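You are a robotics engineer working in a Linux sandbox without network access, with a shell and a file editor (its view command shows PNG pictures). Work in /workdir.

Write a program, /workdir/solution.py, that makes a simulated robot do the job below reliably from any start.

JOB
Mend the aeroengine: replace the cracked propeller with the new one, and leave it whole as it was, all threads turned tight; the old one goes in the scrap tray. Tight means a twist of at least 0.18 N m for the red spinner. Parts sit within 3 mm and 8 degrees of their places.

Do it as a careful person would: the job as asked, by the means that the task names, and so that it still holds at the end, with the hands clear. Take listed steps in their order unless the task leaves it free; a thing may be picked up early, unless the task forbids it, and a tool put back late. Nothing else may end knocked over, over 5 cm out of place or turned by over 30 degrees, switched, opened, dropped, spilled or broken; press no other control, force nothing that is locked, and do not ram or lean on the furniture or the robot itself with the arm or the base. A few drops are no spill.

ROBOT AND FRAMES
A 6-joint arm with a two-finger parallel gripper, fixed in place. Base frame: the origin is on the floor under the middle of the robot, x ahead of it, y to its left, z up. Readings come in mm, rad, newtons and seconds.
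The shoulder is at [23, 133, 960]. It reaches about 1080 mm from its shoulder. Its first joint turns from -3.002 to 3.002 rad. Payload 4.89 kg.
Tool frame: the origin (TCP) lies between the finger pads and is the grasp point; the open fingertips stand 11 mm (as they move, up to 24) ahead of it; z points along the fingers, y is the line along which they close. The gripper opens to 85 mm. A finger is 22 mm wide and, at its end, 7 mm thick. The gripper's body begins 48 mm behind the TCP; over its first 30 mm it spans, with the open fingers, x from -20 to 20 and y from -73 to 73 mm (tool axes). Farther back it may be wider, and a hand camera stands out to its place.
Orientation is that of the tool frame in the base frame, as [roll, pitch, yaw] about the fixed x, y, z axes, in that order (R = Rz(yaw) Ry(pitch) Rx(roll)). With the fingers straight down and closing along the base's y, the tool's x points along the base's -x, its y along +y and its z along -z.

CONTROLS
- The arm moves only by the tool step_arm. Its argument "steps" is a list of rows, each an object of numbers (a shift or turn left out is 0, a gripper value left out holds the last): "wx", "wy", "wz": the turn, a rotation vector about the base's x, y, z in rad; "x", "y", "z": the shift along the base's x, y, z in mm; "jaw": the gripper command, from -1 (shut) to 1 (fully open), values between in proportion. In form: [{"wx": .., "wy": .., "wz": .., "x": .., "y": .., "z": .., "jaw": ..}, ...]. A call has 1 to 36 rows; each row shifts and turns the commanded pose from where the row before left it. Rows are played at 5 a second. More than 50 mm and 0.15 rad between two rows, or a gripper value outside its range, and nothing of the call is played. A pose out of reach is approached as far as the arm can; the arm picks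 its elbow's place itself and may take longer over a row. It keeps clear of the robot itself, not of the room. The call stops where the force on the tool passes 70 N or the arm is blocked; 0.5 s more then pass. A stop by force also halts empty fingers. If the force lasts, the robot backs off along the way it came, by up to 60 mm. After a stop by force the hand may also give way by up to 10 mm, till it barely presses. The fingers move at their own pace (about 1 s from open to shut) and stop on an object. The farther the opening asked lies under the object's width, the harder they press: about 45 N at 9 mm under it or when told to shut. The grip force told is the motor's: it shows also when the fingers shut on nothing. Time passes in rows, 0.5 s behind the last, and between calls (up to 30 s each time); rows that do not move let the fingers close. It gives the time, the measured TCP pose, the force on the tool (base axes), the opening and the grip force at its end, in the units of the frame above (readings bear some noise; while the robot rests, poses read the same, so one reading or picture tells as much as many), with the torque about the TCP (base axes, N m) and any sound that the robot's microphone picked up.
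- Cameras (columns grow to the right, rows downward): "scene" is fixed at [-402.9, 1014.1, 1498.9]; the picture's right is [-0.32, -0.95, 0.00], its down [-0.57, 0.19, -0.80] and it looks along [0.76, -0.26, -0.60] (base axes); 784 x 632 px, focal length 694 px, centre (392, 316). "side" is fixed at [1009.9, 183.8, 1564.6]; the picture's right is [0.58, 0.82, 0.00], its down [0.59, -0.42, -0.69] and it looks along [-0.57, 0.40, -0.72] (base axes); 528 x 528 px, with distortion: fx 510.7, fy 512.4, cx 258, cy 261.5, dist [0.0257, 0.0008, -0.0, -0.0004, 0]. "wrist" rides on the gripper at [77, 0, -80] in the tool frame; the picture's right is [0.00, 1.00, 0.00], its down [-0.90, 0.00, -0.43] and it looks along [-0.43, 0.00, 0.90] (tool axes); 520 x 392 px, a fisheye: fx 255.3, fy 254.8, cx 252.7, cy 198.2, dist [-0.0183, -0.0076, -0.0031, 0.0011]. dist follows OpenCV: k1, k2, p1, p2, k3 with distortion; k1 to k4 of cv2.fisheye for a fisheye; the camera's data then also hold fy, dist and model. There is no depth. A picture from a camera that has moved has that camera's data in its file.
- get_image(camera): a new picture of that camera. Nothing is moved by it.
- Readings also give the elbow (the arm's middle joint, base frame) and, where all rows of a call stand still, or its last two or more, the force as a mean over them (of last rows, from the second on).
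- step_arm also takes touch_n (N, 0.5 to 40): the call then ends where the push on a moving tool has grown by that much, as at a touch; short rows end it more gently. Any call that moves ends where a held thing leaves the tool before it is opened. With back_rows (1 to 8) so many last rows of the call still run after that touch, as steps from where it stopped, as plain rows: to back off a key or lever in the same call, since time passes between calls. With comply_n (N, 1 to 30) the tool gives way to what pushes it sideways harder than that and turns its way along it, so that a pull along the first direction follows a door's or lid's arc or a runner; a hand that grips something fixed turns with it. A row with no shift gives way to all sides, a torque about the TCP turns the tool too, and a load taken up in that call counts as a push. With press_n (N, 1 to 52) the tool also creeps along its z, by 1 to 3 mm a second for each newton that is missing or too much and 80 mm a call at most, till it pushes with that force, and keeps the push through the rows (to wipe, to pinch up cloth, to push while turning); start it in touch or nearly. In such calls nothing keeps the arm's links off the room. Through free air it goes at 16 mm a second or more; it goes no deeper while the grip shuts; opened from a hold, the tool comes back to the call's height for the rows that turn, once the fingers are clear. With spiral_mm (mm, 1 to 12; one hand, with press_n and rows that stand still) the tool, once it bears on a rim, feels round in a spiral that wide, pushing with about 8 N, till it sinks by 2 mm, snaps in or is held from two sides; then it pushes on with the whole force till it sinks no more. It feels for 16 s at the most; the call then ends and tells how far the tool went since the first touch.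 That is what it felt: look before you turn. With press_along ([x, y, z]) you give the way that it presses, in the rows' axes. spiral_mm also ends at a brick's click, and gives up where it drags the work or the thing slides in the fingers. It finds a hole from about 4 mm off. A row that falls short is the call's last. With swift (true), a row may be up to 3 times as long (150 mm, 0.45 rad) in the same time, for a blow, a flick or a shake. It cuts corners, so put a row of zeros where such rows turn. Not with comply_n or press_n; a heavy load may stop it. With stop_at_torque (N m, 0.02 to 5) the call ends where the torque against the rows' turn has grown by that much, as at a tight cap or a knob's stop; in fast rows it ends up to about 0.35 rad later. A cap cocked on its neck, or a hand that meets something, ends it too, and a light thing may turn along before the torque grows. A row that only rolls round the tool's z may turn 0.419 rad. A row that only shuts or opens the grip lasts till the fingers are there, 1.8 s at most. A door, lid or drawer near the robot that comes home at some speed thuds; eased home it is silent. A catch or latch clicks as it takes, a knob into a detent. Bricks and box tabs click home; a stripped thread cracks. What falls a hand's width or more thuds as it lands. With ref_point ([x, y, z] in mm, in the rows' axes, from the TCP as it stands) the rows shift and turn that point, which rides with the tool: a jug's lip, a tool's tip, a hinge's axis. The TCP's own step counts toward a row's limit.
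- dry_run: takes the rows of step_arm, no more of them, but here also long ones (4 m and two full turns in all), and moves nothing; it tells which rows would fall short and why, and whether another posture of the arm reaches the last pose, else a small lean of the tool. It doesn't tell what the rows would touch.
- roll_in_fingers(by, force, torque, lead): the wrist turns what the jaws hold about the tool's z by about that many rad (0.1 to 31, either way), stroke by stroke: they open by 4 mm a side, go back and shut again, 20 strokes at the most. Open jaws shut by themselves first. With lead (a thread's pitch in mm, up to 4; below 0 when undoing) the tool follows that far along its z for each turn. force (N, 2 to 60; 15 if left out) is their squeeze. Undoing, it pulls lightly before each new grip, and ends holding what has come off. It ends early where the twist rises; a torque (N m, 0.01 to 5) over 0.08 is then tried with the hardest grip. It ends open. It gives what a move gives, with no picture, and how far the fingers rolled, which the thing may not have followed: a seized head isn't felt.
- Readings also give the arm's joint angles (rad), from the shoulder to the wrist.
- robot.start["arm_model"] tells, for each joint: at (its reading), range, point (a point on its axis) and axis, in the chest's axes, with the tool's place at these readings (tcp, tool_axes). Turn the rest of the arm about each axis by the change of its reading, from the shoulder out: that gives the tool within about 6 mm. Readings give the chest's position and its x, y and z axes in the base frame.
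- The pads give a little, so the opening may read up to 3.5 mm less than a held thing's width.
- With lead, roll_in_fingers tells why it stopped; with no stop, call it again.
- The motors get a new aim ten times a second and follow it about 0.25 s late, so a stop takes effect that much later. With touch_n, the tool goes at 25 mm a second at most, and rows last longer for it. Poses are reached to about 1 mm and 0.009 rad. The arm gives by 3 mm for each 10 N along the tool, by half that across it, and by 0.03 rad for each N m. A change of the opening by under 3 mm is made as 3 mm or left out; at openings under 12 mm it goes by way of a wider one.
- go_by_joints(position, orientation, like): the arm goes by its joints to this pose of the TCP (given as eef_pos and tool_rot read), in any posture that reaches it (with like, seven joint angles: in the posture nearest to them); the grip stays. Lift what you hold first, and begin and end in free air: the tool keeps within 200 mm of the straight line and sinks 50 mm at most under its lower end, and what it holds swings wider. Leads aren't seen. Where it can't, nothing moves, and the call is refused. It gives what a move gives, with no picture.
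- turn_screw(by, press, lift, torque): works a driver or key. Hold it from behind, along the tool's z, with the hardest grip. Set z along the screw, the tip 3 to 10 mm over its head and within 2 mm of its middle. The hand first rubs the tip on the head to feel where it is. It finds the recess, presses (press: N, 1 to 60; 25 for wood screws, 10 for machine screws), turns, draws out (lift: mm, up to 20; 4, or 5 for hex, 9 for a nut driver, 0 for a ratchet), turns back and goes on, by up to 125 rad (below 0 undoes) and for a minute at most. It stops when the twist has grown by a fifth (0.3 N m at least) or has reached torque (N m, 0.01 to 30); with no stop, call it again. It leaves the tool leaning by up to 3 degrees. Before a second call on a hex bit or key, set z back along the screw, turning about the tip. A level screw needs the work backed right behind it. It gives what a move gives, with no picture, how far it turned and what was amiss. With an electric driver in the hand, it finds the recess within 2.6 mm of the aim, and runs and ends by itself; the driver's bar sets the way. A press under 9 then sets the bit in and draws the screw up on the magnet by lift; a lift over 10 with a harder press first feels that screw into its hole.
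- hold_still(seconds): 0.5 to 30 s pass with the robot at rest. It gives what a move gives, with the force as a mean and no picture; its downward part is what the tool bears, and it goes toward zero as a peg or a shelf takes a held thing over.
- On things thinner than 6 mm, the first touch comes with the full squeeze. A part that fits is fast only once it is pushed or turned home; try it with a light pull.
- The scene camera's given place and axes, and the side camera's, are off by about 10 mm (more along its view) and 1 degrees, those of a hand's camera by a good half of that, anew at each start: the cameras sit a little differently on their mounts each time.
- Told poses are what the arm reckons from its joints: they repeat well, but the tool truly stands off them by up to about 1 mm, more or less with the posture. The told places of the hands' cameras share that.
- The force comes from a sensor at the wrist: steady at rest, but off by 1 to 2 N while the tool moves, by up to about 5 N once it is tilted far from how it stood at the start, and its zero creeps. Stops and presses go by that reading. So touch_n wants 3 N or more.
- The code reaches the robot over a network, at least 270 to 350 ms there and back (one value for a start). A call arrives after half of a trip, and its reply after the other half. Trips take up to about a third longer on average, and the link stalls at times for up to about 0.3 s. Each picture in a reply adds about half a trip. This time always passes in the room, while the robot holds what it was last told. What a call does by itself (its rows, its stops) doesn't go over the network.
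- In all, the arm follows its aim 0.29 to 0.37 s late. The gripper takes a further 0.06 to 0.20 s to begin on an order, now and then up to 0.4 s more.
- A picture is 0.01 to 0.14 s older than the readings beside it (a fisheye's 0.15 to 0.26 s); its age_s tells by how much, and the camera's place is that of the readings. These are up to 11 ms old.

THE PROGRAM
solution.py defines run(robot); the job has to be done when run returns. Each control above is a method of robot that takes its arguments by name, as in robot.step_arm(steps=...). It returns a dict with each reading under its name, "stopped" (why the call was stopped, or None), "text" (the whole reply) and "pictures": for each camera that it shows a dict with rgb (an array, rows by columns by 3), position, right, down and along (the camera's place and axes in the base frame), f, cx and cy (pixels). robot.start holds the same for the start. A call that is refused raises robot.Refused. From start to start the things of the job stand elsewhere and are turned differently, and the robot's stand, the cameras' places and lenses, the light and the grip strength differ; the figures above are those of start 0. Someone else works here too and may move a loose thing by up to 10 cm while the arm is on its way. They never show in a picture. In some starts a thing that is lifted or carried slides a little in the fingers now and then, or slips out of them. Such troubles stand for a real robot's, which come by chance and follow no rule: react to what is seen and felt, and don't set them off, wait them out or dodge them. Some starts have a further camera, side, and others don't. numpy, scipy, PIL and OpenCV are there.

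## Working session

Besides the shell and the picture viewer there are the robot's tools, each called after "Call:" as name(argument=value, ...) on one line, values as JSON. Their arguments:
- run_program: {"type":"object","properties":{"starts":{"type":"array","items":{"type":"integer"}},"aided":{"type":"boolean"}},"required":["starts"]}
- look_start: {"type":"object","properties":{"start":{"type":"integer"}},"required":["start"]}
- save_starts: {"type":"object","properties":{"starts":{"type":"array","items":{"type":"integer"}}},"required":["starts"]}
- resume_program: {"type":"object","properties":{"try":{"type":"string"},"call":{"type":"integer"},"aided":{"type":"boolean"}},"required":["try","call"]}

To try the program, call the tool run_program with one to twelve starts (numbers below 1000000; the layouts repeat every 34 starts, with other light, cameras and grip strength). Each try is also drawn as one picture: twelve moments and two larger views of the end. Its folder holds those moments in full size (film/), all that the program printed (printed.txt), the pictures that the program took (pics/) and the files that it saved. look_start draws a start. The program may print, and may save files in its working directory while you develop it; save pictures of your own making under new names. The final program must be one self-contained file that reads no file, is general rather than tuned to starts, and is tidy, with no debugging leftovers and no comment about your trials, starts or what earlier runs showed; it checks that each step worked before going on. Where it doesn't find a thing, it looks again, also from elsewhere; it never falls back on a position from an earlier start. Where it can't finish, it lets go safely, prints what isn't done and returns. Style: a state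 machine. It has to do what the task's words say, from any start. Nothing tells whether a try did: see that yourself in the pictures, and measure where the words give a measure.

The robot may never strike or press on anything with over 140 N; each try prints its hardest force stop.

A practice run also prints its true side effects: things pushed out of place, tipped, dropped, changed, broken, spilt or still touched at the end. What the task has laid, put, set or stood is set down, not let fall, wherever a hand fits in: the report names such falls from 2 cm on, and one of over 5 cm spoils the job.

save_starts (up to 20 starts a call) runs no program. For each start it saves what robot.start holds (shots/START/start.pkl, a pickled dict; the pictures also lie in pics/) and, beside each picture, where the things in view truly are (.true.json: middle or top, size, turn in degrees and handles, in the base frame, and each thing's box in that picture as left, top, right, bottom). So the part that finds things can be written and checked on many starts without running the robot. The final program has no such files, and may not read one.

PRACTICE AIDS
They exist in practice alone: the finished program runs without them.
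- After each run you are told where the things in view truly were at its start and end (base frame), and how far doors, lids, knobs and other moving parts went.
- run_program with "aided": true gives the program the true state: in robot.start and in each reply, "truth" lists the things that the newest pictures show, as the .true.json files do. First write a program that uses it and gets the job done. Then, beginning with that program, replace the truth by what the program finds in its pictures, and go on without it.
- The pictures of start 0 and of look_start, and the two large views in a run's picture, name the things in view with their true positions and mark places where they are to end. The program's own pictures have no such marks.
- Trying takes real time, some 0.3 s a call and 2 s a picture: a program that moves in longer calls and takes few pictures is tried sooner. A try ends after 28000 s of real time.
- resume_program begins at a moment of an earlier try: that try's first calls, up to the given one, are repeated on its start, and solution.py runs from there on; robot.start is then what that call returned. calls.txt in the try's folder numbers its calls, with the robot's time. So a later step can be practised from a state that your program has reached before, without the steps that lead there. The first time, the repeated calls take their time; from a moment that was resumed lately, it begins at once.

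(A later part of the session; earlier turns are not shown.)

```bash
cd /workdir && cat src/60_world.py src/65_sight.py
```

```text
# ---------------------------------------------------------------- what stands where

THREAD_PITCH, THREAD_LENGTH = 1.25, 5.5
WORK_AREA = MAT_HALF + 50


@dataclass(frozen=True, eq=False)
class Part:
    """A part of the stack: its looks, and the height of its middle on the engine."""
    kind: Kind
    half: np.ndarray  # half sizes where it is gripped
    core: np.ndarray  # close points where it is gripped
    skin: np.ndarray  # sparse points all over it
    seat: float

    @property
    def round(self):
        return not self.kind.period

    @property
    def turns(self):
        """The turns about its axis that leave it the same, the smallest first."""
        return sorted(np.radians(np.arange(-180, 180, 18 if self.round else 180)), key=abs)


PROPELLER_CORE = np.vstack([BLADE_SKIN.reshape(-1, 3)] + [
    (x, y, z) for x in np.linspace(-16, 16, 17) for y, z in dotted(rectangle(HUB_HALF[1:]), 1)])
PLATE_CORE = np.vstack([ring(PLATE_RADIUS, z, 48) for z in np.linspace(-PLATE_HALF, PLATE_HALF, 10)])
SPINNER_CORE = np.vstack([ring(SPINNER_RADIUS, z, 48) for z in np.arange(12) - SPINNER_HALF] + [SPINNER_SKIN])
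PROPELLER_SKIN = np.vstack([BLADE_SKIN[:, ::3, ::6].reshape(-1, 3), list(product((-1, 1), repeat=3)) * HUB_HALF])
OLD_PROPELLER, NEW_PROPELLER = (
    Part(kind, HUB_HALF, PROPELLER_CORE, PROPELLER_SKIN, FLANGE_TOP + HUB_HALF[2]) for kind in (OLD, NEW))
HUB_PLATE = Part(PLATE, np.array([PLATE_RADIUS, PLATE_RADIUS, PLATE_HALF]), PLATE_CORE,
                 PLATE_CORE.reshape(-1, 48, 3)[::9, ::4].reshape(-1, 3), NEW_PROPELLER.seat + HUB_HALF[2] + PLATE_HALF)
RED_SPINNER = Part(SPINNER, np.array([SPINNER_RADIUS, SPINNER_RADIUS, SPINNER_HALF]), SPINNER_CORE,
                   SPINNER_SKIN.reshape(-1, 48, 3)[::2, ::4].reshape(-1, 3), HUB_PLATE.seat + PLATE_HALF + SPINNER_HALF)
MENDED = [NEW_PROPELLER, HUB_PLATE, RED_SPINNER]
PARTS = MENDED + [OLD_PROPELLER]


def outside(excess):
    return np.linalg.norm(np.maximum(excess, 0), axis=-1) + np.minimum(excess.max(-1), 0)


def box(pose, middle, half):
    return lambda points: outside(np.abs(pose.into(points) - middle) - half)


def post(pose, radius, low, high):
    def distance(points):
        x, y, z = pose.into(points).T
        return outside(np.stack([np.hypot(x, y) - radius, np.maximum(z - high, low - z)], -1))
    return distance


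class World:
    """The poses of the things as last seen, and the parts that sit on the engine."""

    def __init__(self):
        self.mat = self.tray = self.leaflet = self.engine = None
        self.pin_angle = 0.0
        self.stack = {OLD_PROPELLER: 0.0, HUB_PLATE: 0.0, RED_SPINNER: 0.0}  # and how far each is above its seat
        self.loose = {}

    @property
    def level(self):
        return self.mat.place[2]

    def seat(self, part):
        return self.engine @ Pose(part.seat * UP, about_z(self.pin_angle))

    def pose_of(self, part):
        return self.seat(part).shifted(self.stack[part] * UP) if part in self.stack else self.loose.get(part)

    def forget(self, part):
        self.stack.pop(part, None)
        self.loose.pop(part, None)

    @property
    def wanted(self):
        """The part that goes on the shaft next, once the cracked propeller is off."""
        return None if OLD_PROPELLER in self.stack else next((part for part in MENDED if part not in self.stack), None)

    def in_tray(self, part):
        pose = self.loose.get(part)
        return pose is not None and (np.abs(self.tray.into(pose.out(part.skin))[:, :2]) < TRAY_HALF).all()

    def floor(self, points, border=0.0):
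        """The height of the bench, the mat or the tray's floor under each point."""
        on_mat, in_tray = ((np.abs(pose.into(points)[..., :2]) < half).all(-1)
                           for pose, half in ((self.mat, MAT_HALF + border), (self.tray, TRAY_HALF)))
        return self.level + np.where(in_tray, TRAY_FLOOR, np.where(on_mat, 0, -MAT_THICK))

    def obstacles(self, but=None):
        """Distance functions of everything that the hand has to keep off."""
        engine = self.engine
        solids = [post(engine, FOOT_RADIUS, 0, 16), post(engine, 35, 0, 76), post(engine, 18, 0, FLANGE_TOP),
                  post(engine, 4, 0, SHAFT_TOP)]
        solids += [box(engine.nudged([0, 0, 0, 0, 0, k * CYLINDER_STEP]), (54, 0, 50), (25, 14, 19)) for k in range(7)]
        if self.tray:
            solids += [box(self.tray, (*(0.97 * (start + end) / 2), 0), (*(np.abs(end - start) / 2 + 2), TRAY_HEIGHT))
                       for start, end in rectangle(TRAY_HALF)]
        if self.leaflet:
            slope, half = np.arctan2(*LEAFLET_TOP), np.linalg.norm(LEAFLET_TOP) / 2
            sheet = self.leaflet.nudged([-LEAFLET_HALF, 0, 0, -slope, 0, 0])
            solids += [box(sheet, (0, 2, half), (LEAFLET_HALF + 6, 9, half + 6)),
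                       box(self.leaflet, (-LEAFLET_HALF, 0.75 * LEAFLET_DEEP, 0), (LEAFLET_HALF - 70, 50, 170))]
        for part in (part for part in PARTS if part is not but and self.pose_of(part)):
            pose, (_, wide, high) = self.pose_of(part), part.half
            solids.append(post(pose, wide, -high, high) if part.round else box(pose, 0, (BLADE_REACH, wide, high)))
        return solids

    def resting(self, part, pose):
        """The pose level on whatever lies under it."""
        return pose.levelled().at_height(self.floor(pose.place) + part.half[2])

    def mat_margin(self, points):
        """How far within the mat's edge the points lie."""
        return -(np.abs(self.mat.into(points)[..., :2]) - MAT_HALF).max(-1)


# ---------------------------------------------------------------- reading the pictures

LEVEL = [4, 4, 0, 0, 0, 0.06]
WIDE = (12, 9, 6, 4, 3, 2, 1.5)
SURE, MOVED_BY = 0.82, 120.0


def best_fit(views, kind, guesses, spread, axes=None, reaches=(6, 4, 3, 2, 1.5), least=0.55, colour=0.2, margin=0.0):
    """The best of the fits from these guesses, if the pictures bear it out, and its quality.

    A later guess has to be better than an earlier one by `margin`.
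    """
    best = None
    for guess in guesses:
        pose, quality = fit_pose(views, kind.model, guess, spread, axes, reaches)
        if quality > least + (margin if best else 0) and colour_match(views, kind, pose) > colour:
            best, least = pose, quality
            if quality > SURE:
                break
    return best, least


def spot_mat(views, middle, half, levels):
    """Roughly where the mat is; its y points away from the robot."""
    found = [pose for z in levels for pose in candidates(views, MAT, middle.at_height(z), half, 1)]
    if not found:
        return None
    mat = max(found, key=lambda pose: colour_match(views, MAT, pose))
    return mat if mat.axes[:, 1] @ mat.place > 0 else mat.nudged([0, 0, 0, 0, 0, np.pi])


def fit_mat(views, mat):
    guesses = [mat.nudged([x, 0, 0, 0, 0, 0]) for x in (0, -25, 25)]
    return best_fit(views, MAT, guesses, [20, 20, 25, 0, 0, 0.08], reaches=(20, 16) + WIDE, least=0.5)[0]


def white_balance(views, mat):
    """The gains that give the mat its proper colour in these pictures."""
    face = mat.out(np.column_stack([MAT_FACE, np.zeros(len(MAT_FACE))]))
    colours = np.vstack([view.colours(face[view.sees(face)]) for view in views])
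    proper = np.exp(TEAL[2] + np.array([TEAL[0], 0, TEAL[1]])) - 4
    return proper / np.median(colours[likeness(colours, TEAL) > 0.3], 0)


def find_leaflet(views, world):
    ahead = world.mat @ Pose([-MAT_HALF[0] - 80, -MAT_HALF[1], 3 - MAT_THICK])
    guesses = candidates(views, LEAFLET, ahead, (90, 110), 3, np.arange(-0.3, 0.31, 0.03))
    return best_fit(views, LEAFLET, guesses, [6, 10, 0, 0, 0, 0.04], reaches=WIDE[1:], least=0.5, colour=0.45)[0]


def find_fixture(views, world, kind, last, least):
    """Tray or engine: where it was last or near there, or at first anywhere on the mat."""
    pose, quality = best_fit(views, kind, [last] if last else [], LEVEL, least=least, colour=0.3)
    if quality < 0.7:
        guesses = candidates(views, kind, *((last, (MOVED_BY, MOVED_BY)) if last else (world.mat, WORK_AREA)), 4)
        better = quality + (0.15 if last else 0.05)
        pose = best_fit(views, kind, guesses, LEVEL, reaches=WIDE[1:], least=better, colour=0.3)[0] or pose
    if pose and last:
        pose = pose.nudged([0, 0, 0, 0, 0, wrap(pose.yaw - last.yaw, kind.period) - (pose.yaw - last.yaw)])
    return pose


def find_pin_angle(views, world):
    """The drive pins lie along the cracked propeller."""
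    hub = world.engine.shifted(OLD_PROPELLER.seat * UP)
    guess = max((hub.nudged([0, 0, 0, 0, 0, a]) for a in np.arange(0, np.pi, 0.03)),
                key=lambda pose: colour_match(views, OLD, pose))
    pose, quality = fit_pose(views, blades_model, guess, [0.5, 0.5, 0.5, 0, 0, 0.06])
    return wrap(pose.yaw - hub.yaw, np.pi) if quality > 0.5 else None


def calibrate(views, world, mount, level_spread):
    """Fits the hand camera's mount, the mat and the engine to pictures from several sides."""
    def poses(x):
        return world.mat.nudged([*x[6:9], 0, 0, x[9]]), world.engine.nudged([*x[10:12], x[8], 0, 0, x[12]])

    def layout(x):
        mat, engine = poses(x)
        for view in views:
            view.camera = view.told.nudged(mount + x[:6])
        shown = ((mat_model, mat), (engine_model, engine), (spinner_model, engine.shifted(RED_SPINNER.seat * UP)))
        return [(view, model, pose) for view in views for model, pose in shown]

    spread = [6, 6, 10, 0.012, 0.012, 0.012, 10, 10, level_spread, 0.03, 10, 10, 0.05]
    x, quality = fit_edges(layout, spread, (24, 20, 16) + WIDE + (1.5,))
    if quality < 0.6:
        raise Trouble("the pictures of the engine do not agree")
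    world.mat, world.engine = poses(x)
    return mount + x[:6]


def find_on_shaft(view, world, part):
    """How far above its seat the part sits on the shaft, if it does."""
    seat = world.seat(part)
    guesses = [seat.shifted(z * UP) for z in np.arange(0, SHAFT_TOP + part.half[2] - part.seat + 3, 4)]
    spread = [0.7, 0.7, 3, 0.02, 0.02, 0 if part.round else 0.08]
    pose, _ = best_fit([view], part.kind, guesses, spread, least=0.55, colour=0.3)
    if pose is None or pose.apart(seat) > 3.5 or pose.place[2] < seat.place[2] - 3.5:
        return None
    return max(pose.place[2] - seat.place[2], 0.0)


def fit_loose(view, world, part, spots, least):
    """Fits a part that lies about: level, or else tipped over."""
    views, level = [view], [world.resting(part, spot) for spot in spots]
    flat = [view.along_ray(spot.levelled(), world.level + floor + part.half[2])
            for spot in spots for floor in (0, -MAT_THICK, TRAY_FLOOR)]
    flat = [pose for pose in flat if abs(world.resting(part, pose).place[2] - pose.place[2]) < 1]
    pose, quality = best_fit(views, part.kind, flat, [4, 4, 0, 0, 0, 0 if part.round else 0.06], least=least, colour=0.35)
    if pose and quality > SURE:
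        return pose
    tipped = [spot for spot in spots if spot.tilt > 0.1]
    if part is RED_SPINNER:
        spread = [1, 4, 4, 0.3, 0.15, 0]
        tipped += [spot.nudged([0, 0, -3, 0, 0, yaw]).nudged([0, 0, 0, 0, 1.7, 0])
                   for spot in level for yaw in np.arange(0, 2 * np.pi, 0.8)]
    elif part is HUB_PLATE:
        spread = [4, 4, 2, 0.2, 0.2, 0]
        tipped = [spot.at_height(world.level) for spot in level if abs(world.mat_margin(spot.place)) < PLATE_RADIUS]
    else:
        spread = [4, 4, 2, 0.3, 0.05, 0.06]
        tipped += [spot.at_height(max(spot.place[2], world.level + 4)).nudged([0, 0, 0, roll, 0, 0])
                   for spot in level for roll in (0, 0.35, -0.35, 0.65, -0.65, 1.57)]
    return best_fit(views, part.kind, tipped, spread, least=quality + (0.08 if pose else 0), colour=0.35)[0] or pose


def find_loose(view, world, part, area=WORK_AREA):
    """A loose part: where it was last, or else anywhere in the area round the mat's middle."""
    last = world.loose.get(part)
    pose = last and fit_loose(view, world, part, [last], 0.62)
    if pose is None:
        yaws = [last.yaw - world.mat.yaw] if last and part.round else None
        spots = candidates([view], part.kind, world.mat.shifted(part.half[2] * UP), area, 4, yaws)
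        spots = [spot for spot in spots if spot.apart(world.engine) > FOOT_RADIUS and
                 view.along_ray(spot, world.level + ROCKER_PLACE[2]).apart(world.engine) > FOOT_RADIUS + part.half[1] * part.round]
        pose = fit_loose(view, world, part, spots, 0.72)
    return pose


def squeezed(grip, by_blade):
    """The part's pose in the tool frame once the pads have centred it; they turn a blade on edge."""
    axes = grip.axes
    if by_blade:
        along = grip.into([0, 0, fingertip(0)])[0]
        pitch = np.sign(along) * np.interp(abs(along), BLADE[:, 0], BLADE[:, 3])
        chord = axes @ [0, np.cos(pitch), np.sin(pitch)]
        axes = turn(tipping(chord, unit(chord * [1, 0, 1]))) @ axes
    return Pose(grip.place * [1, 0, 1], axes)


def find_in_hand(view, tool, part, grip):
    """The part's pose in the tool frame; the pads may have squared it, and it may have slid between them."""
    across = grip.axes[:, 1]
    flush = tipping(across, np.array([0, np.sign(across[1]), 0]))
    if part.round:
        flush = tipping(grip.axes[:, 2], unit(grip.axes[:, 2] * [1, 0, 1]))
    grips = [Pose(grip.place * [1, 0, 1], turn(share * flush) @ grip.axes)
             for share in ((1, 0.5, 0) if np.linalg.norm(flush) > 0.1 else (1,))]
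    slides = [(0, 0, 0), *np.vstack([np.eye(3), -np.eye(3)]) * (5, 5, 0.15), (0, 0, 0.3), (0, 0, -0.3)]
    guesses = [(tool @ held).nudged([x, 0, z, 0, pitch, 0], tool.axes) for x, z, pitch in slides for held in grips]
    spread = [3, 0.7, 2, 0.01 if len(grips) == 1 else 0.1, 0.03 if part.round else 0.1, 0 if part.round else 0.01]
    pose, _ = best_fit([view], part.kind, guesses, spread, tool.axes, WIDE[1:], least=0.5, colour=0.0, margin=0.15)
    return pose and tool.inverse() @ pose
```

```bash
cd /workdir && cat src/70_plan.py; echo ------; cat devhook.py; echo ------; cat x_resume.py; echo -----; cat x_a.py; cat lg.sh chk.py; ls runs | tail -20
```

```text
# ---------------------------------------------------------------- planning

GRASP_ROOM, TRAVEL_ROOM = 4.0, 10.0
APPROACH, TOE, LEAST_BITE = 55.0, 2.0, 3.0
PLAYS = (18.0, 10.0)
MAX_LEAN, TIPPED = 0.9, 0.15
PITCHES, ROLLS = np.radians(np.arange(-50, 51, 10)), np.radians(np.arange(-21, 22, 7))
CLUTTER_FROM, CLUTTER_HEIGHT = 150.0, 50.0


def cheapest(options):
    """The second of each pair (cost, option), in the order of the costs."""
    return [option for _, option in sorted(options, key=lambda pair: pair[0])]


@dataclass
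class Station:
    """Where the tool takes a part or lets it go, how wide the fingers open there, and how far they drag it."""
    tool: Pose
    opening: float
    slide: np.ndarray = None


class Planner:
    def __init__(self, arm, world):
        self.arm, self.world = arm, world
        self.last_parking = Pose(np.zeros(3))

    def rooms(self, tool, gap, solids, load=None):
        """How far hand, wrist and load keep off each obstacle and the bench; minus infinity if out of reach."""
        spare, roll, links = self.arm.posture(tool)
        if spare < SPARE_REACH or abs(roll) > ROLL_LIMIT:
            return np.full(len(solids) + 1, -np.inf)
        balls = hand_balls(round(gap))
        if load is not None:
            balls = np.vstack([balls, np.column_stack([load, np.zeros(len(load))])])
        points, radii = np.vstack([tool.out(balls[:, :3]), links[:, :3]]), np.append(balls[:, 3], links[:, 3])
        _, back, height = self.world.mat.into(points).T
        over_bench = (height - radii - CLUTTER_HEIGHT * (back + radii > CLUTTER_FROM))[radii > 0]
        return np.array([(solid(points) - radii).min() for solid in solids] + [over_bench.min()])

    def winding(self, tool):
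        """A cost for turning the last joint far from its middle, or from where it is."""
        roll = self.arm.posture(tool)[1]
        return 0.02 * abs(roll) + 0.006 * abs(roll - self.arm.posture(self.arm.tool)[1])

    def first_clear(self, stations, solids, load=None, room=GRASP_ROOM):
        """The first of these stations that the hand can come to along its fingers."""
        for station in stations:
            way = (station.tool.backed(3), self.arm.behind(station.tool, APPROACH), station.tool.backed(APPROACH / 2))
            if all(self.rooms(tool, station.opening, solids, load).min() > room for tool in way):
                return station
        return None

    def release(self, tools, width, solids, load=None):
        return self.first_clear((Station(tool, width + play) for tool in tools for play in PLAYS), solids, load)

    def route(self, goal, load=None):
        """Stops on the lowest clear way to the goal."""
        arm, start, solids = self.arm, self.arm.tool, self.world.obstacles()
        ends = np.array([self.rooms(pose, arm.gap, solids, load) for pose in (start, goal)])
        needed = np.where(np.isfinite(ends), np.minimum(ends - 1, TRAVEL_ROOM), TRAVEL_ROOM).min(0)

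        def clear(first, second):
            return all((self.rooms(pose, arm.gap, solids, load) > needed).all()
                       for pose in arm.way(first, second, 12, 0.12))

        def exits(pose, z):
            """Poses up there that it gets to freely; pulling in or leaning gains reach."""
            inward, rise = arm.inward(pose), max(z - pose.place[2], 0)
            stops = (pose.nudged([*(rise * way + pull * inward), *(lean * np.cross(UP, inward))], np.eye(3))
                     for pull, lean in ((0, 0), (25, 0), (0, 0.15), (60, 0), (0, 0.3), (120, 0))
                     for way in (UP, pose.axes[:, 2] / pose.axes[2, 2]))
            return islice((stop for stop in stops if clear(pose, stop)), 5)

        if clear(start, goal):
            return [goal]
        for z in self.world.level + np.array([120, 150, 170, 190, 220, 260]):
            for first, second in product(exits(start, z), exits(goal, z)):
                if clear(first, second):
                    return [first, second, goal]
        raise Trouble("there is no clear way")

    def viewpoint(self, place, height, roll, load=None):
        """A pose from which the hand camera looks down on the place."""
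        solids = self.world.obstacles()
        for pull, more in product(range(0, 200, 20), (0, 0.4, -0.4)):
            tool = self.arm.upright([*place[:2], self.world.level + height], roll + more)
            tool = tool.shifted(pull * self.arm.inward(tool) - 20 * tool.axes[:, 0])
            if self.rooms(tool, self.arm.gap, solids, load).min() > 1.5 * TRAVEL_ROOM:
                return tool
        raise Trouble("there is no place to look from")

    def reach_down(self, tool, gaps, lowest):
        """The tool moved along its fingers till their tips are just over the floor, and not under `lowest`."""
        corners = tool.out(np.vstack([fingertip_corners(gap).reshape(-1, 3) for gap in gaps]))
        floor = np.maximum(self.world.floor(corners, 2.0) + 0.5, lowest)
        return tool.backed((floor - corners[:, 2]).max() / -tool.axes[2, 2])

    def pinch(self, part, pose, tool, play, on_blade):
        """The grasp along this tool pose, and how deep the pads bite."""
        core = pose.out(part.core)
        x, y, _ = tool.into(core).T
        width = np.ptp(y[np.abs(x) < 11])
        lowest = -np.inf if on_blade else core[:, 2].min() + TOE + (part is RED_SPINNER)
        tool = self.reach_down(tool, (0 if on_blade else width, width + play), lowest)
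        depth = np.where(np.abs(x) < 11, fingertip(width) - tool.into(core)[:, 2], -1.0)
        if on_blade or depth.max() <= 0:  # a blade turns on edge between the pads
            return Station(tool, width + play), depth.max() / 2
        bites = [depth[side * y > (side * y[depth > 0]).max() - 0.5].max() for side in (-1, 1)]
        return Station(tool, width + play), min(bites)

    def grasps(self, part, pose, leans, offsets=(0,)):
        """Grasps across the part, at these offsets from its middle; the squarest and deepest come first."""
        top = pose.axes[:, 2]
        lying, tipped = part.round and pose.tilt > 1, not part.round and pose.tilt > TIPPED
        yaws = np.arctan2(top[1], top[0]) + np.array([0, np.pi]) if lying else pose.yaw + np.array(part.turns)
        options = []
        for (pitch, roll), yaw, play, offset in product(leans, yaws, PLAYS, offsets):
            if offset and roll:
                continue
            tool = Pose(pose.out([offset, 0, 0]), about_z(yaw) @ turn([roll, 0, 0]) @ turn([0, pitch, 0]) @ DOWN)
            if tipped:  # the low finger has to come first, or the hub slides off its ledge
                tool = tool.shifted(-1.5 * unit(top * [1, 1, 0]))
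            station, bite = self.pinch(part, pose, tool, play, offset != 0)
            bite *= np.cos(pitch)
            askew = np.arccos(np.clip(-top @ tool.axes[:, 2], -1, 1)) + abs(top @ tool.axes[:, 1])
            cost = askew - 0.2 * min(bite, 7) + self.winding(tool) - 0.01 * play
            cost += abs(offset) / 100 + (bool(offset) != tipped)
            options += [(cost, station)] if bite > LEAST_BITE else []
        return cheapest(options)

    def square_grasp(self, part, pose, room=GRASP_ROOM):
        """A grasp from straight above, for a part that lies level and no lower than the mat."""
        if pose.tilt > TIPPED or pose.place[2] < self.world.level + part.half[2] - 2:
            return None
        return self.first_clear(self.grasps(part, pose, [(0, 0)]), self.world.obstacles(but=part), room=room)

    def grasp(self, part):
        """A grasp from straight above, or else with the hand leaning, or by a blade."""
        pose = self.world.pose_of(part)
        station = self.square_grasp(part, pose)
        if station or part in self.world.stack:
            return station
        rolls, offsets = ([0], [0]) if part.round else (ROLLS, (0, 48, -48, 62, -62))
        stations = self.grasps(part, pose, product(PITCHES, rolls), offsets)
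        return self.first_clear(stations, self.world.obstacles(but=part))

    def spare_reach(self, place):
        return min(self.arm.posture(self.arm.upright(place + (APPROACH + 20) * UP))[0], 15)

    def slides(self, part):
        """Free slides that bring a hemmed-in propeller to where it can be taken, or at least more into the open."""
        world = self.world
        pose, solids = world.loose[part], world.obstacles(but=part)
        skin, hub = pose.out(part.skin), pose.out(ring(part.half[1] + 2, 0, 12))
        needed = [min(solid(skin).min() - 1, 0) for solid in solids]

        def free(shift):
            way = np.linspace(np.zeros(3), shift, 16)[:, None]
            step = world.floor(hub + way) - world.floor(pose.place)
            return step.max() <= 0 and abs(world.mat.into(pose.place + shift)[1]) < MAT_HALF[1] and \
                all(solid((skin + way).reshape(-1, 3)).min() > least for solid, least in zip(solids, needed))

        def cost(shift):
            room = min(solid(pose.place + shift + np.outer(np.arange(0, 260, 10), UP)).min() for solid in solids)
            return 0.1 * np.linalg.norm(shift) - min(room, 95) - self.spare_reach(pose.place + shift)

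        def takeable(shift):
            stations = self.grasps(part, pose.shifted(shift), product(PITCHES[1::2], [0]), (0, 62, -62))
            return self.first_clear(stations, solids, room=TRAVEL_ROOM)

        ways = ring(1, 0, 24) @ world.mat.axes.T
        shifts = (length * way for length in (8, 14, 22, 32, 45, 60, 80, 110, 150, 190) for way in ways)
        shifts = sorted(filter(free, shifts), key=cost)
        yield from (shift for shift in shifts if takeable(shift))
        yield from (shift for shift in shifts if cost(shift) < cost(np.zeros(3)) - 3)

    def dragging(self, part):
        """The leaning pose that sets a corner of the shut fingers in the part's bore, and the slide from there."""
        bore, solids = self.world.loose[part].out(part.half[2] * UP), self.world.obstacles(but=part)
        tools = []
        for lean, side, yaw in product((0.6, 0.75, 0.9), ring(1, 0, 8)[1::2], np.radians(np.arange(0, 360, 20))):
            axes = about_z(yaw) @ turn(lean * side) @ DOWN
            corners = fingertip_corners(0).reshape(-1, 3) @ axes.T
            tools.append(Pose(bore - corners[corners[:, 2].argmin()], axes))
        tools = sorted((tool for tool in tools if self.first_clear([Station(tool, 0)], solids)),
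                       key=lambda tool: tool.tilt + self.winding(tool))
        for slide in self.slides(part) if tools else ():
            for tool in tools:
                if all(self.first_clear([Station(tool.shifted(t * slide), 0)], solids) for t in (1, 0.5, 0.25, 0.75)):
                    return Station(tool, 0, slide)
        return None

    def mounting(self, part, grip):
        """The pose that has the held part on its seat."""
        seat = self.world.seat(part)
        tools = [seat.nudged([0, 0, 0, 0, 0, angle]) @ grip.inverse() for angle in part.turns]
        if not part.round or part is RED_SPINNER:
            tools.sort(key=self.winding)
        return self.release(tools, 2 * part.half[1], self.world.obstacles())

    def placing(self, part, grip, target):
        """The pose that sets the held part down at the target, as level as the hand's lean allows."""
        lean = tipping((target @ grip.inverse()).axes[:, 2], -UP)
        excess = max(0.0, 1 - MAX_LEAN / max(np.linalg.norm(lean), 1e-6))
        tool = Pose(target.place, turn(excess * lean) @ target.axes) @ grip.inverse()
        points = tool.out(np.vstack([grip.out(part.skin), *fingertip_corners(self.arm.gap)]))
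        return tool.shifted((self.world.floor(target.place) - points[:, 2].min()) * UP)

    def scrapping(self, part, grip):
        """The pose that lays the held propeller along the scrap tray."""
        options = [(abs(y) / 100 + abs(roll), self.placing(part, grip, self.world.tray.nudged([0, y, 0, roll, 0, 0])
                                                           .nudged([0, 0, 0, 0, 0, angle])))
                   for y, roll, angle in product((0, 7, -7, 13, -13), (0, 0.14, -0.14, 0.26, -0.26), part.turns)]
        options.sort(key=lambda option: option[0] + self.winding(option[1]))
        return self.release([tool for _, tool in options], self.arm.gap + 1, self.world.obstacles(), grip.out(part.skin))

    def parking(self, part, grip):
        """The pose that sets the held part down on a free stretch of the mat, where it is easy to take again."""
        world, arm = self.world, self.arm
        solids = world.obstacles() + [box(world.tray, 0, (*TRAY_HALF, TRAY_HEIGHT))]
        held = (arm.tool @ grip).levelled()
        yaws = [held.yaw] if part.round else held.yaw + np.radians(np.arange(-90, 90, 15))
        options = []
        for x, y in product(np.arange(-250, 251, 12.5), np.arange(-80, 81, 10)):
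            place = Pose(world.mat.out([x, y, part.half[2]]))
            handy = self.spare_reach(place.place) - 0.06 * place.apart(arm.tool) + 10 * (place.apart(self.last_parking) < 1)
            for target in (Pose(place.place, about_z(yaw)) for yaw in yaws):
                outline = target.out(part.skin[::3] * [1, 1, 0])
                margin = world.mat_margin(outline).min()
                if margin > 8:
                    room = min(solid(np.vstack([outline, outline + 60 * UP])).min() for solid in solids)
                    worth = handy + min(room, 70) + 0.6 * min(margin, 60) - 4 * abs(wrap(target.yaw - held.yaw))
                    options += [(worth, target)] if room > 12 else []
        options.sort(key=lambda option: -option[0])
        for least, (_, target) in product((TRAVEL_ROOM, GRASP_ROOM), options):
            tools = [self.placing(part, grip, target.nudged([0, 0, 0, 0, 0, angle])) for angle in part.turns]
            station = self.release(tools, max(arm.gap + 1, 2 * part.half[1]), solids)
            if station and self.square_grasp(part, target, least):
                self.last_parking = target
                return station
        return None


------


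# ======== dev hooks
import pickle as _pk, sys as _sys, time as _time, traceback as _tb
np.set_printoptions(suppress=True, precision=1, linewidth=250)
_S = dict(n=0, truth={}, t=0, arm=None, call=0, prev={})
_LOG = open('log.txt', 'w', buffering=1)
def log(*a): print('%5.0f #%d' % (_S['t'], _S['call']), *a, file=_LOG)
def _fmt(x):
    if isinstance(x, Pose): return 'P%s%s' % (x.place, np.degrees(Rotation.from_matrix(x.axes).as_euler('xyz')))
    if isinstance(x, Part): return x.kind.name
    if isinstance(x, Kind): return x.name
    if isinstance(x, Station): return "S(%s o%.0f)" % (_fmt(x.tool), x.opening)
    if isinstance(x, (float, np.floating)): return '%.2f' % x
    if isinstance(x, np.ndarray): return str(x) if len(x) != 3 else str(x.round(2).tolist())
    if isinstance(x, (str, bool, int, type(None))): return str(x)
    if callable(x): return getattr(x, '__name__', '')
    return ''
class _Spy:
    def __init__(s, r): s.r = r; s.start = r.start; s.Refused = r.Refused; s._t(r.start)
    def _t(s, o):
        tr = o.get('truth') or []
        if isinstance(tr, dict): tr = tr.get('things', [])
        for t in tr:
            n = t['name']; c = np.array(t.get('centre', t.get('top'))); p = _S['truth'].get(n); _S['truth'][n] = t
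            if p and (np.linalg.norm(c - p.get('centre', p.get('top'))) > 2.5 or p.get('tilt') != t.get('tilt')) and 'moves' not in t and n != 'scrap tray': log('      TRUTH', n, c, t.get('yaw'), t.get('tilt'))
    def __getattr__(s, name):
        def f(**k):
            o = getattr(s.r, name)(**k); _S['call'] += 1; _S['t'] = o.get('t', _S['t'])
            if name == 'get_image':
                s._t(o); a = _S['arm']; pic = o['pictures'][k['camera']]; tool = View(pic).told @ a.camera_on_tool.inverse()
                _pk.dump(dict(pic=pic, p=tool.place, R=tool.axes, gap=a.gap, mount=a.mount, gains=a.gains.copy(), truth=dict(_S['truth']), world=_snap()), open('%03d.pkl' % _S['n'], 'wb')); log('    pic', _S['n'], _fmt(tool)); _S['n'] += 1
            elif o.get('stopped') or name != 'step_arm' or len(k) > 1 or 'jaw' in k['steps'][0]:
                log('    ', name, {a: b for a, b in k.items() if a != 'steps'}, np.array(o['eef_pos']), 'gap', o['finger_gap'], o['gripper_force'], 'F', o['force'], 'Mz', o['moment'][2], o.get('fingers rolled', ''), str(o.get('stopped') or '')[:70])
            return o
        return f
def _snap():
    w = _S.get('world'); f = lambda p: None if p is None else (p.place, p.axes)
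    return w and dict(mat=f(w.mat), tray=f(w.tray), leaflet=f(w.leaflet), engine=f(w.engine), pin_angle=w.pin_angle, stack=[p.kind.name for p in w.stack], loose={k.kind.name: f(p) for k, p in w.loose.items()})
def _trace(f, pre=False):
    def g(*a, **k):
        t = _time.process_time(); _S['q'] = []
        if pre: log('==', f.__name__, *filter(None, map(_fmt, a)))
        try: r = f(*a, **k)
        except Trouble as e: log('  !!', f.__name__, e); raise
        if not pre: log('  ', f.__name__, *filter(None, map(_fmt, a)), '->', _fmt(r), ' '.join(_S['q'][:8]), '(%.1fs)' % (_time.process_time() - t))
        return r
    g.__name__ = f.__name__
    return g
_fe = fit_edges
def fit_edges(*a):
    r = _fe(*a); _S.setdefault('q', []).append('q%.2f' % r[1]); return r
for _n in 'white_balance spot_mat fit_mat find_leaflet find_fixture find_pin_angle calibrate find_on_shaft find_loose find_in_hand'.split(): globals()[_n] = _trace(globals()[_n])
for _n in ("grasp", "parking", "mounting", "scrapping", "way_out", "dragging"):
    if hasattr(Planner, _n): setattr(Planner, _n, _trace(getattr(Planner, _n)))
for _n in 'survey measure choose find drag grasp set_down mount tighten inspect recover give_up'.split():
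    if hasattr(Job, _n): setattr(Job, _n, _trace(getattr(Job, _n), True))
_ai, _wi = Arm.__init__, World.__init__
def _ai2(s, r): _S['arm'] = s; _ai(s, r)
def _wi2(s): _S['world'] = s; _wi(s)
Arm.__init__, World.__init__ = _ai2, _wi2
_run = run
def run(robot):
    try: _run(_Spy(robot))
    except Exception: log(_tb.format_exc()); print(_tb.format_exc()[-600:])
------

# ---- resume harness
def restore(robot, pkl):
    d = _pk.load(open('/workdir/runs/' + pkl + '.pkl', 'rb')); s0 = _pk.load(open('/workdir/shots/0/start.pkl', 'rb'))
    class R:
        start = s0; Refused = robot.Refused
        def __getattr__(s, n): return getattr(robot, n)
    job = Job(R()); a, w = job.arm, job.world
    a.camera_on_tool = Pose(d['p'], d['R']).inverse() @ View(d['pic']).told
    a.mount, a.gains = d['mount'], d['gains']; a.stay(1)
    s = d['world']; f = lambda p: None if p is None else Pose(*p)
    w.mat, w.tray, w.leaflet, w.engine = [f(s[k]) for k in ('mat', 'tray', 'leaflet', 'engine')]; w.pin_angle = s['pin_angle']
    N = {p.kind.name: p for p in PARTS}; w.stack = {N[n]: 0.0 for n in s['stack']}; w.loose = {N[n]: f(p) for n, p in s['loose'].items()}
    job.measured = True
    return job
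def drive(job, state, until=lambda job, state: False):
    troubles = 0
    while state and not until(job, state):
        try: state = state()
        except (Trouble, job.robot.Refused) as t:
            troubles += 1; print('Trouble', state.__name__, t); state = job.recover if troubles < 5 else None
def run(robot):
    try: main(_Spy(robot))
    except Exception: log(_tb.format_exc()); print(_tb.format_exc()[-600:])
-----
def main(robot):
    job = restore(robot, '025_start76/033'); arm = job.arm; w = job.world
    arm.set_gap(48); job.part = RED_SPINNER
    st = job.approach(lambda: job.plan.grasp(RED_SPINNER), lambda t: arm.behind(t, APPROACH))
    arm.move(st.tool, 5, touch_n=6); arm.close(30); arm.stay(5); y0 = arm.tool.yaw; out = []
    def tr():
        arm.look(); T = _S['truth']; return '[S%s E%s]' % (T['red spinner']['yaw'], T['model aeroengine']['yaw'])
    out.append('%.2f %s' % (arm.moment[2], tr()))
    for sign, n in ((-1, 45),):
        for k in range(n):
            o = robot.step_arm(steps=[{'wz': 0.01 * sign}] + [{'x': 0.0}] * 4); arm.read(o); _S['snd'] = _S.get('snd', '') + (o['text'][-200:] if 'crack' in o['text'] or k == 0 else '')
            out.append('%.1f:%.2f' % (np.degrees(wrap(arm.tool.yaw - y0)), arm.moment[2]) + (tr() if k % 5 == 4 else ''))
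    print(" ".join(out)); print(_S.get("snd"))
#!/bin/bash
# lg.sh RUN [pattern to drop]
grep -v "find_fixture\|  pic\|step_arm {} \|== choose\|spot_mat\|fit_mat${2:+\\|$2}" /workdir/runs/$1*/log.txt | sed 's/  */ /g; s/stopped in row [0-9]*: //; s/the force on the tool changed.*/TOUCH/; s/(0\.[0-9]s)//; s/step_arm //; s/F \[[^]]*\] Mz [-0-9.]*//; s/\[ /[/g' | cut -c1-200
"""summary of runs from their logs: python3 chk.py 017"""
import sys,glob,re
for pre in sys.argv[1:]:
  for d in sorted(glob.glob(f'/workdir/runs/{pre}_*'),key=lambda d:int(d.split('start')[1])):
    L=open(d+'/log.txt').read().splitlines(); out=[]
    for i,l in enumerate(L):
        m=re.search(r'== (\w+)',l)
        if m and m[1] not in('choose','survey','measure'): out.append({'grasp':'g','drag':'D','set_down':'s','mount':'M','tighten':'T','inspect':'I','find':'f','recover':'R','give_up':'X'}[m[1]])
        if 'spiral_mm' in l: out.append('~')
        if '!!' in l: out.append('!')
    print(d.split('/')[-1],''.join(out))
023_start60
023_start62
023_start63
023_start66
023_start67
024_start53
025_start64
025_start65
025_start68
025_start69
025_start70
025_start71
025_start72
025_start73
025_start74
025_start75
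025_start76
025_start77
026_start76
027_start76
```

```bash
cd /workdir && for s in 64 65 68 70; do echo "--- $s"; sed -n '/== tighten/,/== choose/p' runs/025_start$s/log.txt | sed 's/  */ /g' | cut -c1-230; done; cat runs/027_start76/printed.txt | cut -c1-2500; cat runs/026_start76/printed.txt | cut -c1-2500
```

```text
--- 64
 447 #164 == tighten
 447 #164 grasp spinner -> S(P[478.7 576. 926.5][-180. 0. -136.1] o48) (0.0s)
 518 #165 roll_in_fingers {'by': 31, 'force': 10, 'torque': 0.06, 'lead': 1.25} [478.9 576. 929.8] gap 44.6 0.0 F [-0.1, 0.2, 0.2] Mz -0.01 18.326 
 567 #166 roll_in_fingers {'by': 31, 'force': 10, 'torque': 0.06, 'lead': 1.25} [478.5 575.9 929.4] gap 44.6 0.0 F [0.7, 0.7, 0.2] Mz 0.01 6.301 the twist at the wrist rose to the torque asked for
 568 #167 step_arm {'touch_n': 6} [478.6 575.6 926.4] gap 44.6 0.0 F [0.4, 0.6, 0.1] Mz 0.01 
 570 #168 step_arm {} [478.8 575.5 926.6] gap 29.9 31.9 F [1.0, -0.4, 0.7] Mz 0.0 
 576 #171 step_arm {'stop_at_torque': 0.28} [478.7 575.5 926.6] gap 29.9 31.7 F [0.6, 0.7, -0.6] Mz 0.09 
 580 #172 step_arm {'stop_at_torque': 0.28} [478.7 575.5 926.6] gap 29.9 31.7 F [0.2, 1.1, -0.4] Mz 0.09 
 583 #173 step_arm {'stop_at_torque': 0.28} [478.7 575.6 926.6] gap 29.9 31.7 F [0.0, 1.1, -0.1] Mz 0.1 
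 587 #174 step_arm {'stop_at_torque': 0.28} [478.7 575.6 926.6] gap 29.9 31.8 F [0.4, 0.7, 0.3] Mz 0.1 
 591 #175 step_arm {'stop_at_torque': 0.28} [478.6 575.6 926.6] gap 29.9 31.2 F [1.1, -0.2, 0.7] Mz 0.11 
 595 #176 step_arm {'stop_at_torque': 0.28} [478.6 575.6 926.6] gap 29.9 31.3 F [0.1, -0.3, 0.3] Mz 0.14 
 599 #177 step_arm {'stop_at_torque': 0.28} [478.6 575.6 926.5] gap 29.9 31.8 F [-0.5, 0.6, 0.0] Mz 0.14 
 603 #178 step_arm {'stop_at_torque': 0.28} [478.5 575.7 926.5] gap 29.5 31.2 F [-0.4, 0.5, 0.3] Mz 0.03 
 607 #179 step_arm {'stop_at_torque': 0.28} [478.3 575.7 926.5] gap 29.5 32.1 F [0.9, 0.3, -0.1] Mz 0.14 
 611 #180 step_arm {'stop_at_torque': 0.28} [478.3 575.7 926.5] gap 29.5 31.6 F [0.2, -0.9, 0.8] Mz 0.09 
 615 #181 step_arm {'stop_at_torque': 0.28} [478.2 575.7 926.5] gap 29.5 31.9 F [0.9, 0.9, 0.3] Mz 0.16 
 619 #182 step_arm {'stop_at_torque': 0.28} [478.1 575.8 926.4] gap 29.5 32.2 F [-0.3, 0.3, 0.7] Mz 0.12 
 624 #183 step_arm {'stop_at_torque': 0.28} [478.3 575.9 926.4] gap 29.5 31.9 F [0.1, 1.1, 0.2] Mz 0.21 
 628 #184 step_arm {'stop_at_torque': 0.28} [478.2 575.9 926.4] gap 29.5 31.4 F [0.0, -0.6, 0.9] Mz 0.21 
 632 #185 step_arm {'stop_at_torque': 0.28} [478.2 576. 926.4] gap 29.2 31.4 F [-0.5, 0.3, 0.8] Mz 0.2 
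 634 #186 step_arm {'stop_at_torque': 0.28} [478.3 576. 926.4] gap 29.2 31.6 F [0.1, 0.9, -0.3] Mz -0.05 stopped in row 4: the torque grew by the amount asked; the commanded p
 636 #187 step_arm {} [478.2 576. 926.4] gap 47.9 0.0 F [0.2, 0.5, -0.2] Mz 0.0 
 641 #189 step_arm {'touch_n': 7} [478.1 576.2 981.7] gap 47.9 0.0 F [-0.3, 0.8, -0.2] Mz -0.01 
 641 #189 == choose
--- 65
 510 #201 == tighten
 510 #201 grasp spinner -> S(P[573.7 701. 926.6][-180. 0. -131.4] o48) (0.0s)
 574 #202 roll_in_fingers {'by': 31, 'force': 10, 'torque': 0.06, 'lead': 1.25} [573.4 700.7 929.1] gap 43.5 0.0 F [-0.2, -0.1, 0.6] Mz 0.02 18.326 
 619 #203 roll_in_fingers {'by': 31, 'force': 10, 'torque': 0.06, 'lead': 1.25} [573.5 700.7 927.8] gap 42.3 0.1 F [0.1, 0.4, 0.1] Mz 0.01 6.667 the twist at the wrist rose to the torque asked for
 621 #204 step_arm {'touch_n': 6} [573.3 700.7 927.2] gap 42.3 0.0 F [0.1, 0.1, 0.2] Mz 0.0 
 622 #205 step_arm {} [573.4 700.7 927.3] gap 29.3 39.0 F [-0.1, -0.3, 0.4] Mz 0.01 
 630 #208 step_arm {'stop_at_torque': 0.28} [573.4 700.6 927.2] gap 28.7 38.8 F [-1.8, 1.4, 0.5] Mz 0.19 
 634 #209 step_arm {'stop_at_torque': 0.28} [573.4 700.7 927.2] gap 28.7 38.8 F [0.9, -0.5, 0.1] Mz 0.21 
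 639 #210 step_arm {'stop_at_torque': 0.28} [573.4 700.7 927.1] gap 29.3 38.8 F [2.1, -0.9, 0.5] Mz 0.19 
 640 #211 step_arm {'stop_at_torque': 0.28} [573.4 700.7 927.1] gap 29.3 38.9 F [0.3, 0.3, 0.6] Mz -0.17 stopped in row 3: the torque grew by the amount asked; the commanded p
 642 #212 step_arm {} [573.4 700.7 927.1] gap 48.4 0.2 F [0.2, 0.4, 0.2] Mz 0.02 
 646 #214 step_arm {'touch_n': 7} [573.6 700.9 981.8] gap 48.4 0.1 F [-0.1, 0.3, 0.2] Mz 0.01 
 646 #214 == choose
--- 68
 438 #163 == tighten
 438 #163 grasp spinner -> S(P[578. 695.3 926.5][-180. 0. -144.] o48) (0.0s)
 498 #164 roll_in_fingers {'by': 31, 'force': 10, 'torque': 0.06, 'lead': 1.25} [578.1 695. 928.6] gap 44.0 0.1 F [0.4, 0.1, -1.3] Mz -0.02 15.01 
 558 #165 roll_in_fingers {'by': 31, 'force': 10, 'torque': 0.06, 'lead': 1.25} [577.7 694.7 928.1] gap 44.0 0.1 F [0.6, 0.3, -0.8] Mz 0.0 9.774 the twist at the wrist rose to the torque asked for
 560 #166 step_arm {'touch_n': 6} [577.7 694.8 926. ] gap 44.0 0.1 F [0.6, 0.3, -0.4] Mz 0.0 
 562 #167 step_arm {} [577.8 694.7 926.1] gap 29.3 36.2 F [0.8, 0.1, -0.3] Mz 0.0 
 568 #170 step_arm {'stop_at_torque': 0.28} [577.9 694.8 926.1] gap 29.3 35.5 F [0.9, -0.4, -0.3] Mz 0.08 
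 572 #171 step_arm {'stop_at_torque': 0.28} [577.9 694.9 926.1] gap 29.3 35.8 F [-1.0, -3.0, 0.7] Mz 0.1 
 576 #172 step_arm {'stop_at_torque': 0.28} [577.9 694.8 926. ] gap 29.3 36.0 F [1.1, -1.1, -0.1] Mz 0.11 
 581 #173 step_arm {'stop_at_torque': 0.28} [578. 694.8 926. ] gap 29.3 35.8 F [1.4, -0.9, 0.1] Mz 0.11 
 585 #174 step_arm {'stop_at_torque': 0.28} [578.1 694.8 926. ] gap 29.3 36.2 F [1.0, -0.5, -0.3] Mz 0.15 
 586 #175 step_arm {'stop_at_torque': 0.28} [578.1 694.8 926. ] gap 29.3 35.3 F [0.0, 0.6, -0.4] Mz -0.08 stopped in row 3: the torque grew by the amount asked; the commanded p
 588 #176 step_arm {} [578.1 694.8 926. ] gap 47.5 0.1 F [0.0, 0.6, -0.5] Mz -0.01 
 593 #178 step_arm {'touch_n': 7} [578.4 694.9 981.4] gap 47.5 0.1 F [0.2, 0.3, -1.0] Mz -0.02 
 593 #178 == choose
--- 70
 464 #166 == tighten
 464 #166 grasp spinner -> S(P[630.3 604.1 926.7][-180. 0. -142.3] o48) (0.0s)
 530 #167 roll_in_fingers {'by': 31, 'force': 10, 'torque': 0.06, 'lead': 1.25} [630.2 603.2 929.8] gap 42.4 0.1 F [0.4, -0.2, -0.4] Mz 0.01 18.326 
 577 #168 roll_in_fingers {'by': 31, 'force': 10, 'torque': 0.06, 'lead': 1.25} [630.5 603.4 929.5] gap 42.4 0.0 F [0.4, -0.1, -0.8] Mz -0.03 6.301 the twist at the wrist rose to the torque asked for
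 579 #169 step_arm {'touch_n': 6} [630.1 604.4 926.9] gap 42.4 0.2 F [0.3, -0.7, 0.5] Mz -0.01 
 580 #170 step_arm {} [631.1 603.4 927.1] gap 29.6 38.4 F [2.7, -2.9, 0.6] Mz 0.0 
 587 #173 step_arm {'stop_at_torque': 0.28} [631. 603.5 927.1] gap 29.6 38.4 F [3.6, -2.9, 0.9] Mz 0.07 
 590 #174 step_arm {'stop_at_torque': 0.28} [630.9 603.4 927.1] gap 29.6 39.0 F [3.4, -2.3, 1.3] Mz 0.08 
 593 #175 step_arm {'stop_at_torque': 0.28} [630.9 603.4 927.1] gap 29.6 39.3 F [3.4, -2.8, 0.7] Mz 0.09 
 597 #176 step_arm {'stop_at_torque': 0.28} [630.9 603.4 927.1] gap 29.6 39.4 F [1.2, -3.2, 1.1] Mz 0.1 
 601 #177 step_arm {'stop_at_torque': 0.28} [630.9 603.5 927.1] gap 29.6 38.8 F [0.4, -3.1, 1.5] Mz 0.13 
 606 #178 step_arm {'stop_at_torque': 0.28} [630.8 603.5 927.1] gap 29.6 38.8 F [0.6, -3.6, 2.0] Mz 0.17 
 611 #179 step_arm {'stop_at_torque': 0.28} [630.8 603.7 927. ] gap 29.6 38.3 F [0.1, -3.3, 1.5] Mz 0.18 
 613 #180 step_arm {'stop_at_torque': 0.28} [630.8 603.7 927. ] gap 29.6 38.7 F [0.6, 0.9, 0.2] Mz -0.07 stopped in row 4: the torque grew by the amount asked; the commanded p
 615 #181 step_arm {} [630.8 603.7 927. ] gap 48.0 0.0 F [0.5, 0.6, -0.7] Mz 0.0 
 620 #183 step_arm {'touch_n': 7} [630.8 603.6 982.4] gap 48.0 0.0 F [0.5, 0.9, -0.9] Mz -0.02 
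 620 #183 == choose
-0.05 [S98.0 E-30.0] -0.3:0.15 -0.5:0.13 -1.4:0.12 -1.7:0.12 -2.5:0.15[S98.0 E-30.0] -2.9:0.19 -3.4:0.17 -4.3:0.16 -4.6:0.16 -5.4:0.10[S97.0 E-30.0] -5.8:0.14 -6.1:0.13 -7.1:0.14 -7.4:0.13 -8.2:0.06[S97.0 E-30.0] -8.7:0.11 -9.1:0.08 -9.8:0.14 -10.4:0.10 -10.8:0.08[S96.0 E-30.0] -11.3:0.20 -12.2:0.22 -12.6:0.11 -13.3:0.16 -13.6:0.17[S96.0 E-30.0] -14.3:0.17 -14.7:0.19 -15.4:0.10 -15.8:0.23 -16.5:0.21[S95.0 E-31.0] -17.0:0.23 -17.7:0.16 -18.0:0.14 -18.7:0.24 -19.3:0.29[S94.0 E-31.0] -20.0:0.27 -20.3:0.25 -20.9:0.25 -21.4:0.38 -22.0:0.35[S93.0 E-31.0] -22.6:0.23 -23.2:0.32 -23.7:0.31 -24.3:0.32 -24.8:0.33[S92.0 E-31.0]
106]
elbow: [275.1, 247.9, 1230.0]
joints allow a turn about the tool's z of: [2.793, -3.142]
chest position: [-0.1, -0.2, 960.0]
chest axes: [[1.0, 0.0, 0.0], [0.0, 1.0, 0.0001], [0.0, -0.0001, 1.0]]
-0.03 [S98.0 E-30.0] 0.3:-0.35 1.0:-0.19 1.7:-0.25 2.0:-0.14 2.7:-0.22[S100.0 E-30.0] 3.0:-0.23 3.9:-0.20 4.2:-0.23 5.0:-0.20 5.4:-0.24[S102.0 E-29.0] 6.3:-0.22 6.6:-0.15 7.4:-0.17 7.7:-0.14 8.5:-0.10[S105.0 E-29.0] 8.9:-0.12 9.9:-0.09 10.2:-0.16 10.5:-0.13 11.4:-0.12[S108.0 E-29.0] 11.7:-0.13 12.6:-0.13 13.0:-0.12 13.5:-0.14 14.4:-0.13[S112.0 E-29.0] 14.8:-0.09 15.2:-0.10 16.1:-0.08 16.4:-0.08 17.0:-0.06[S114.0 E-29.0]
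```

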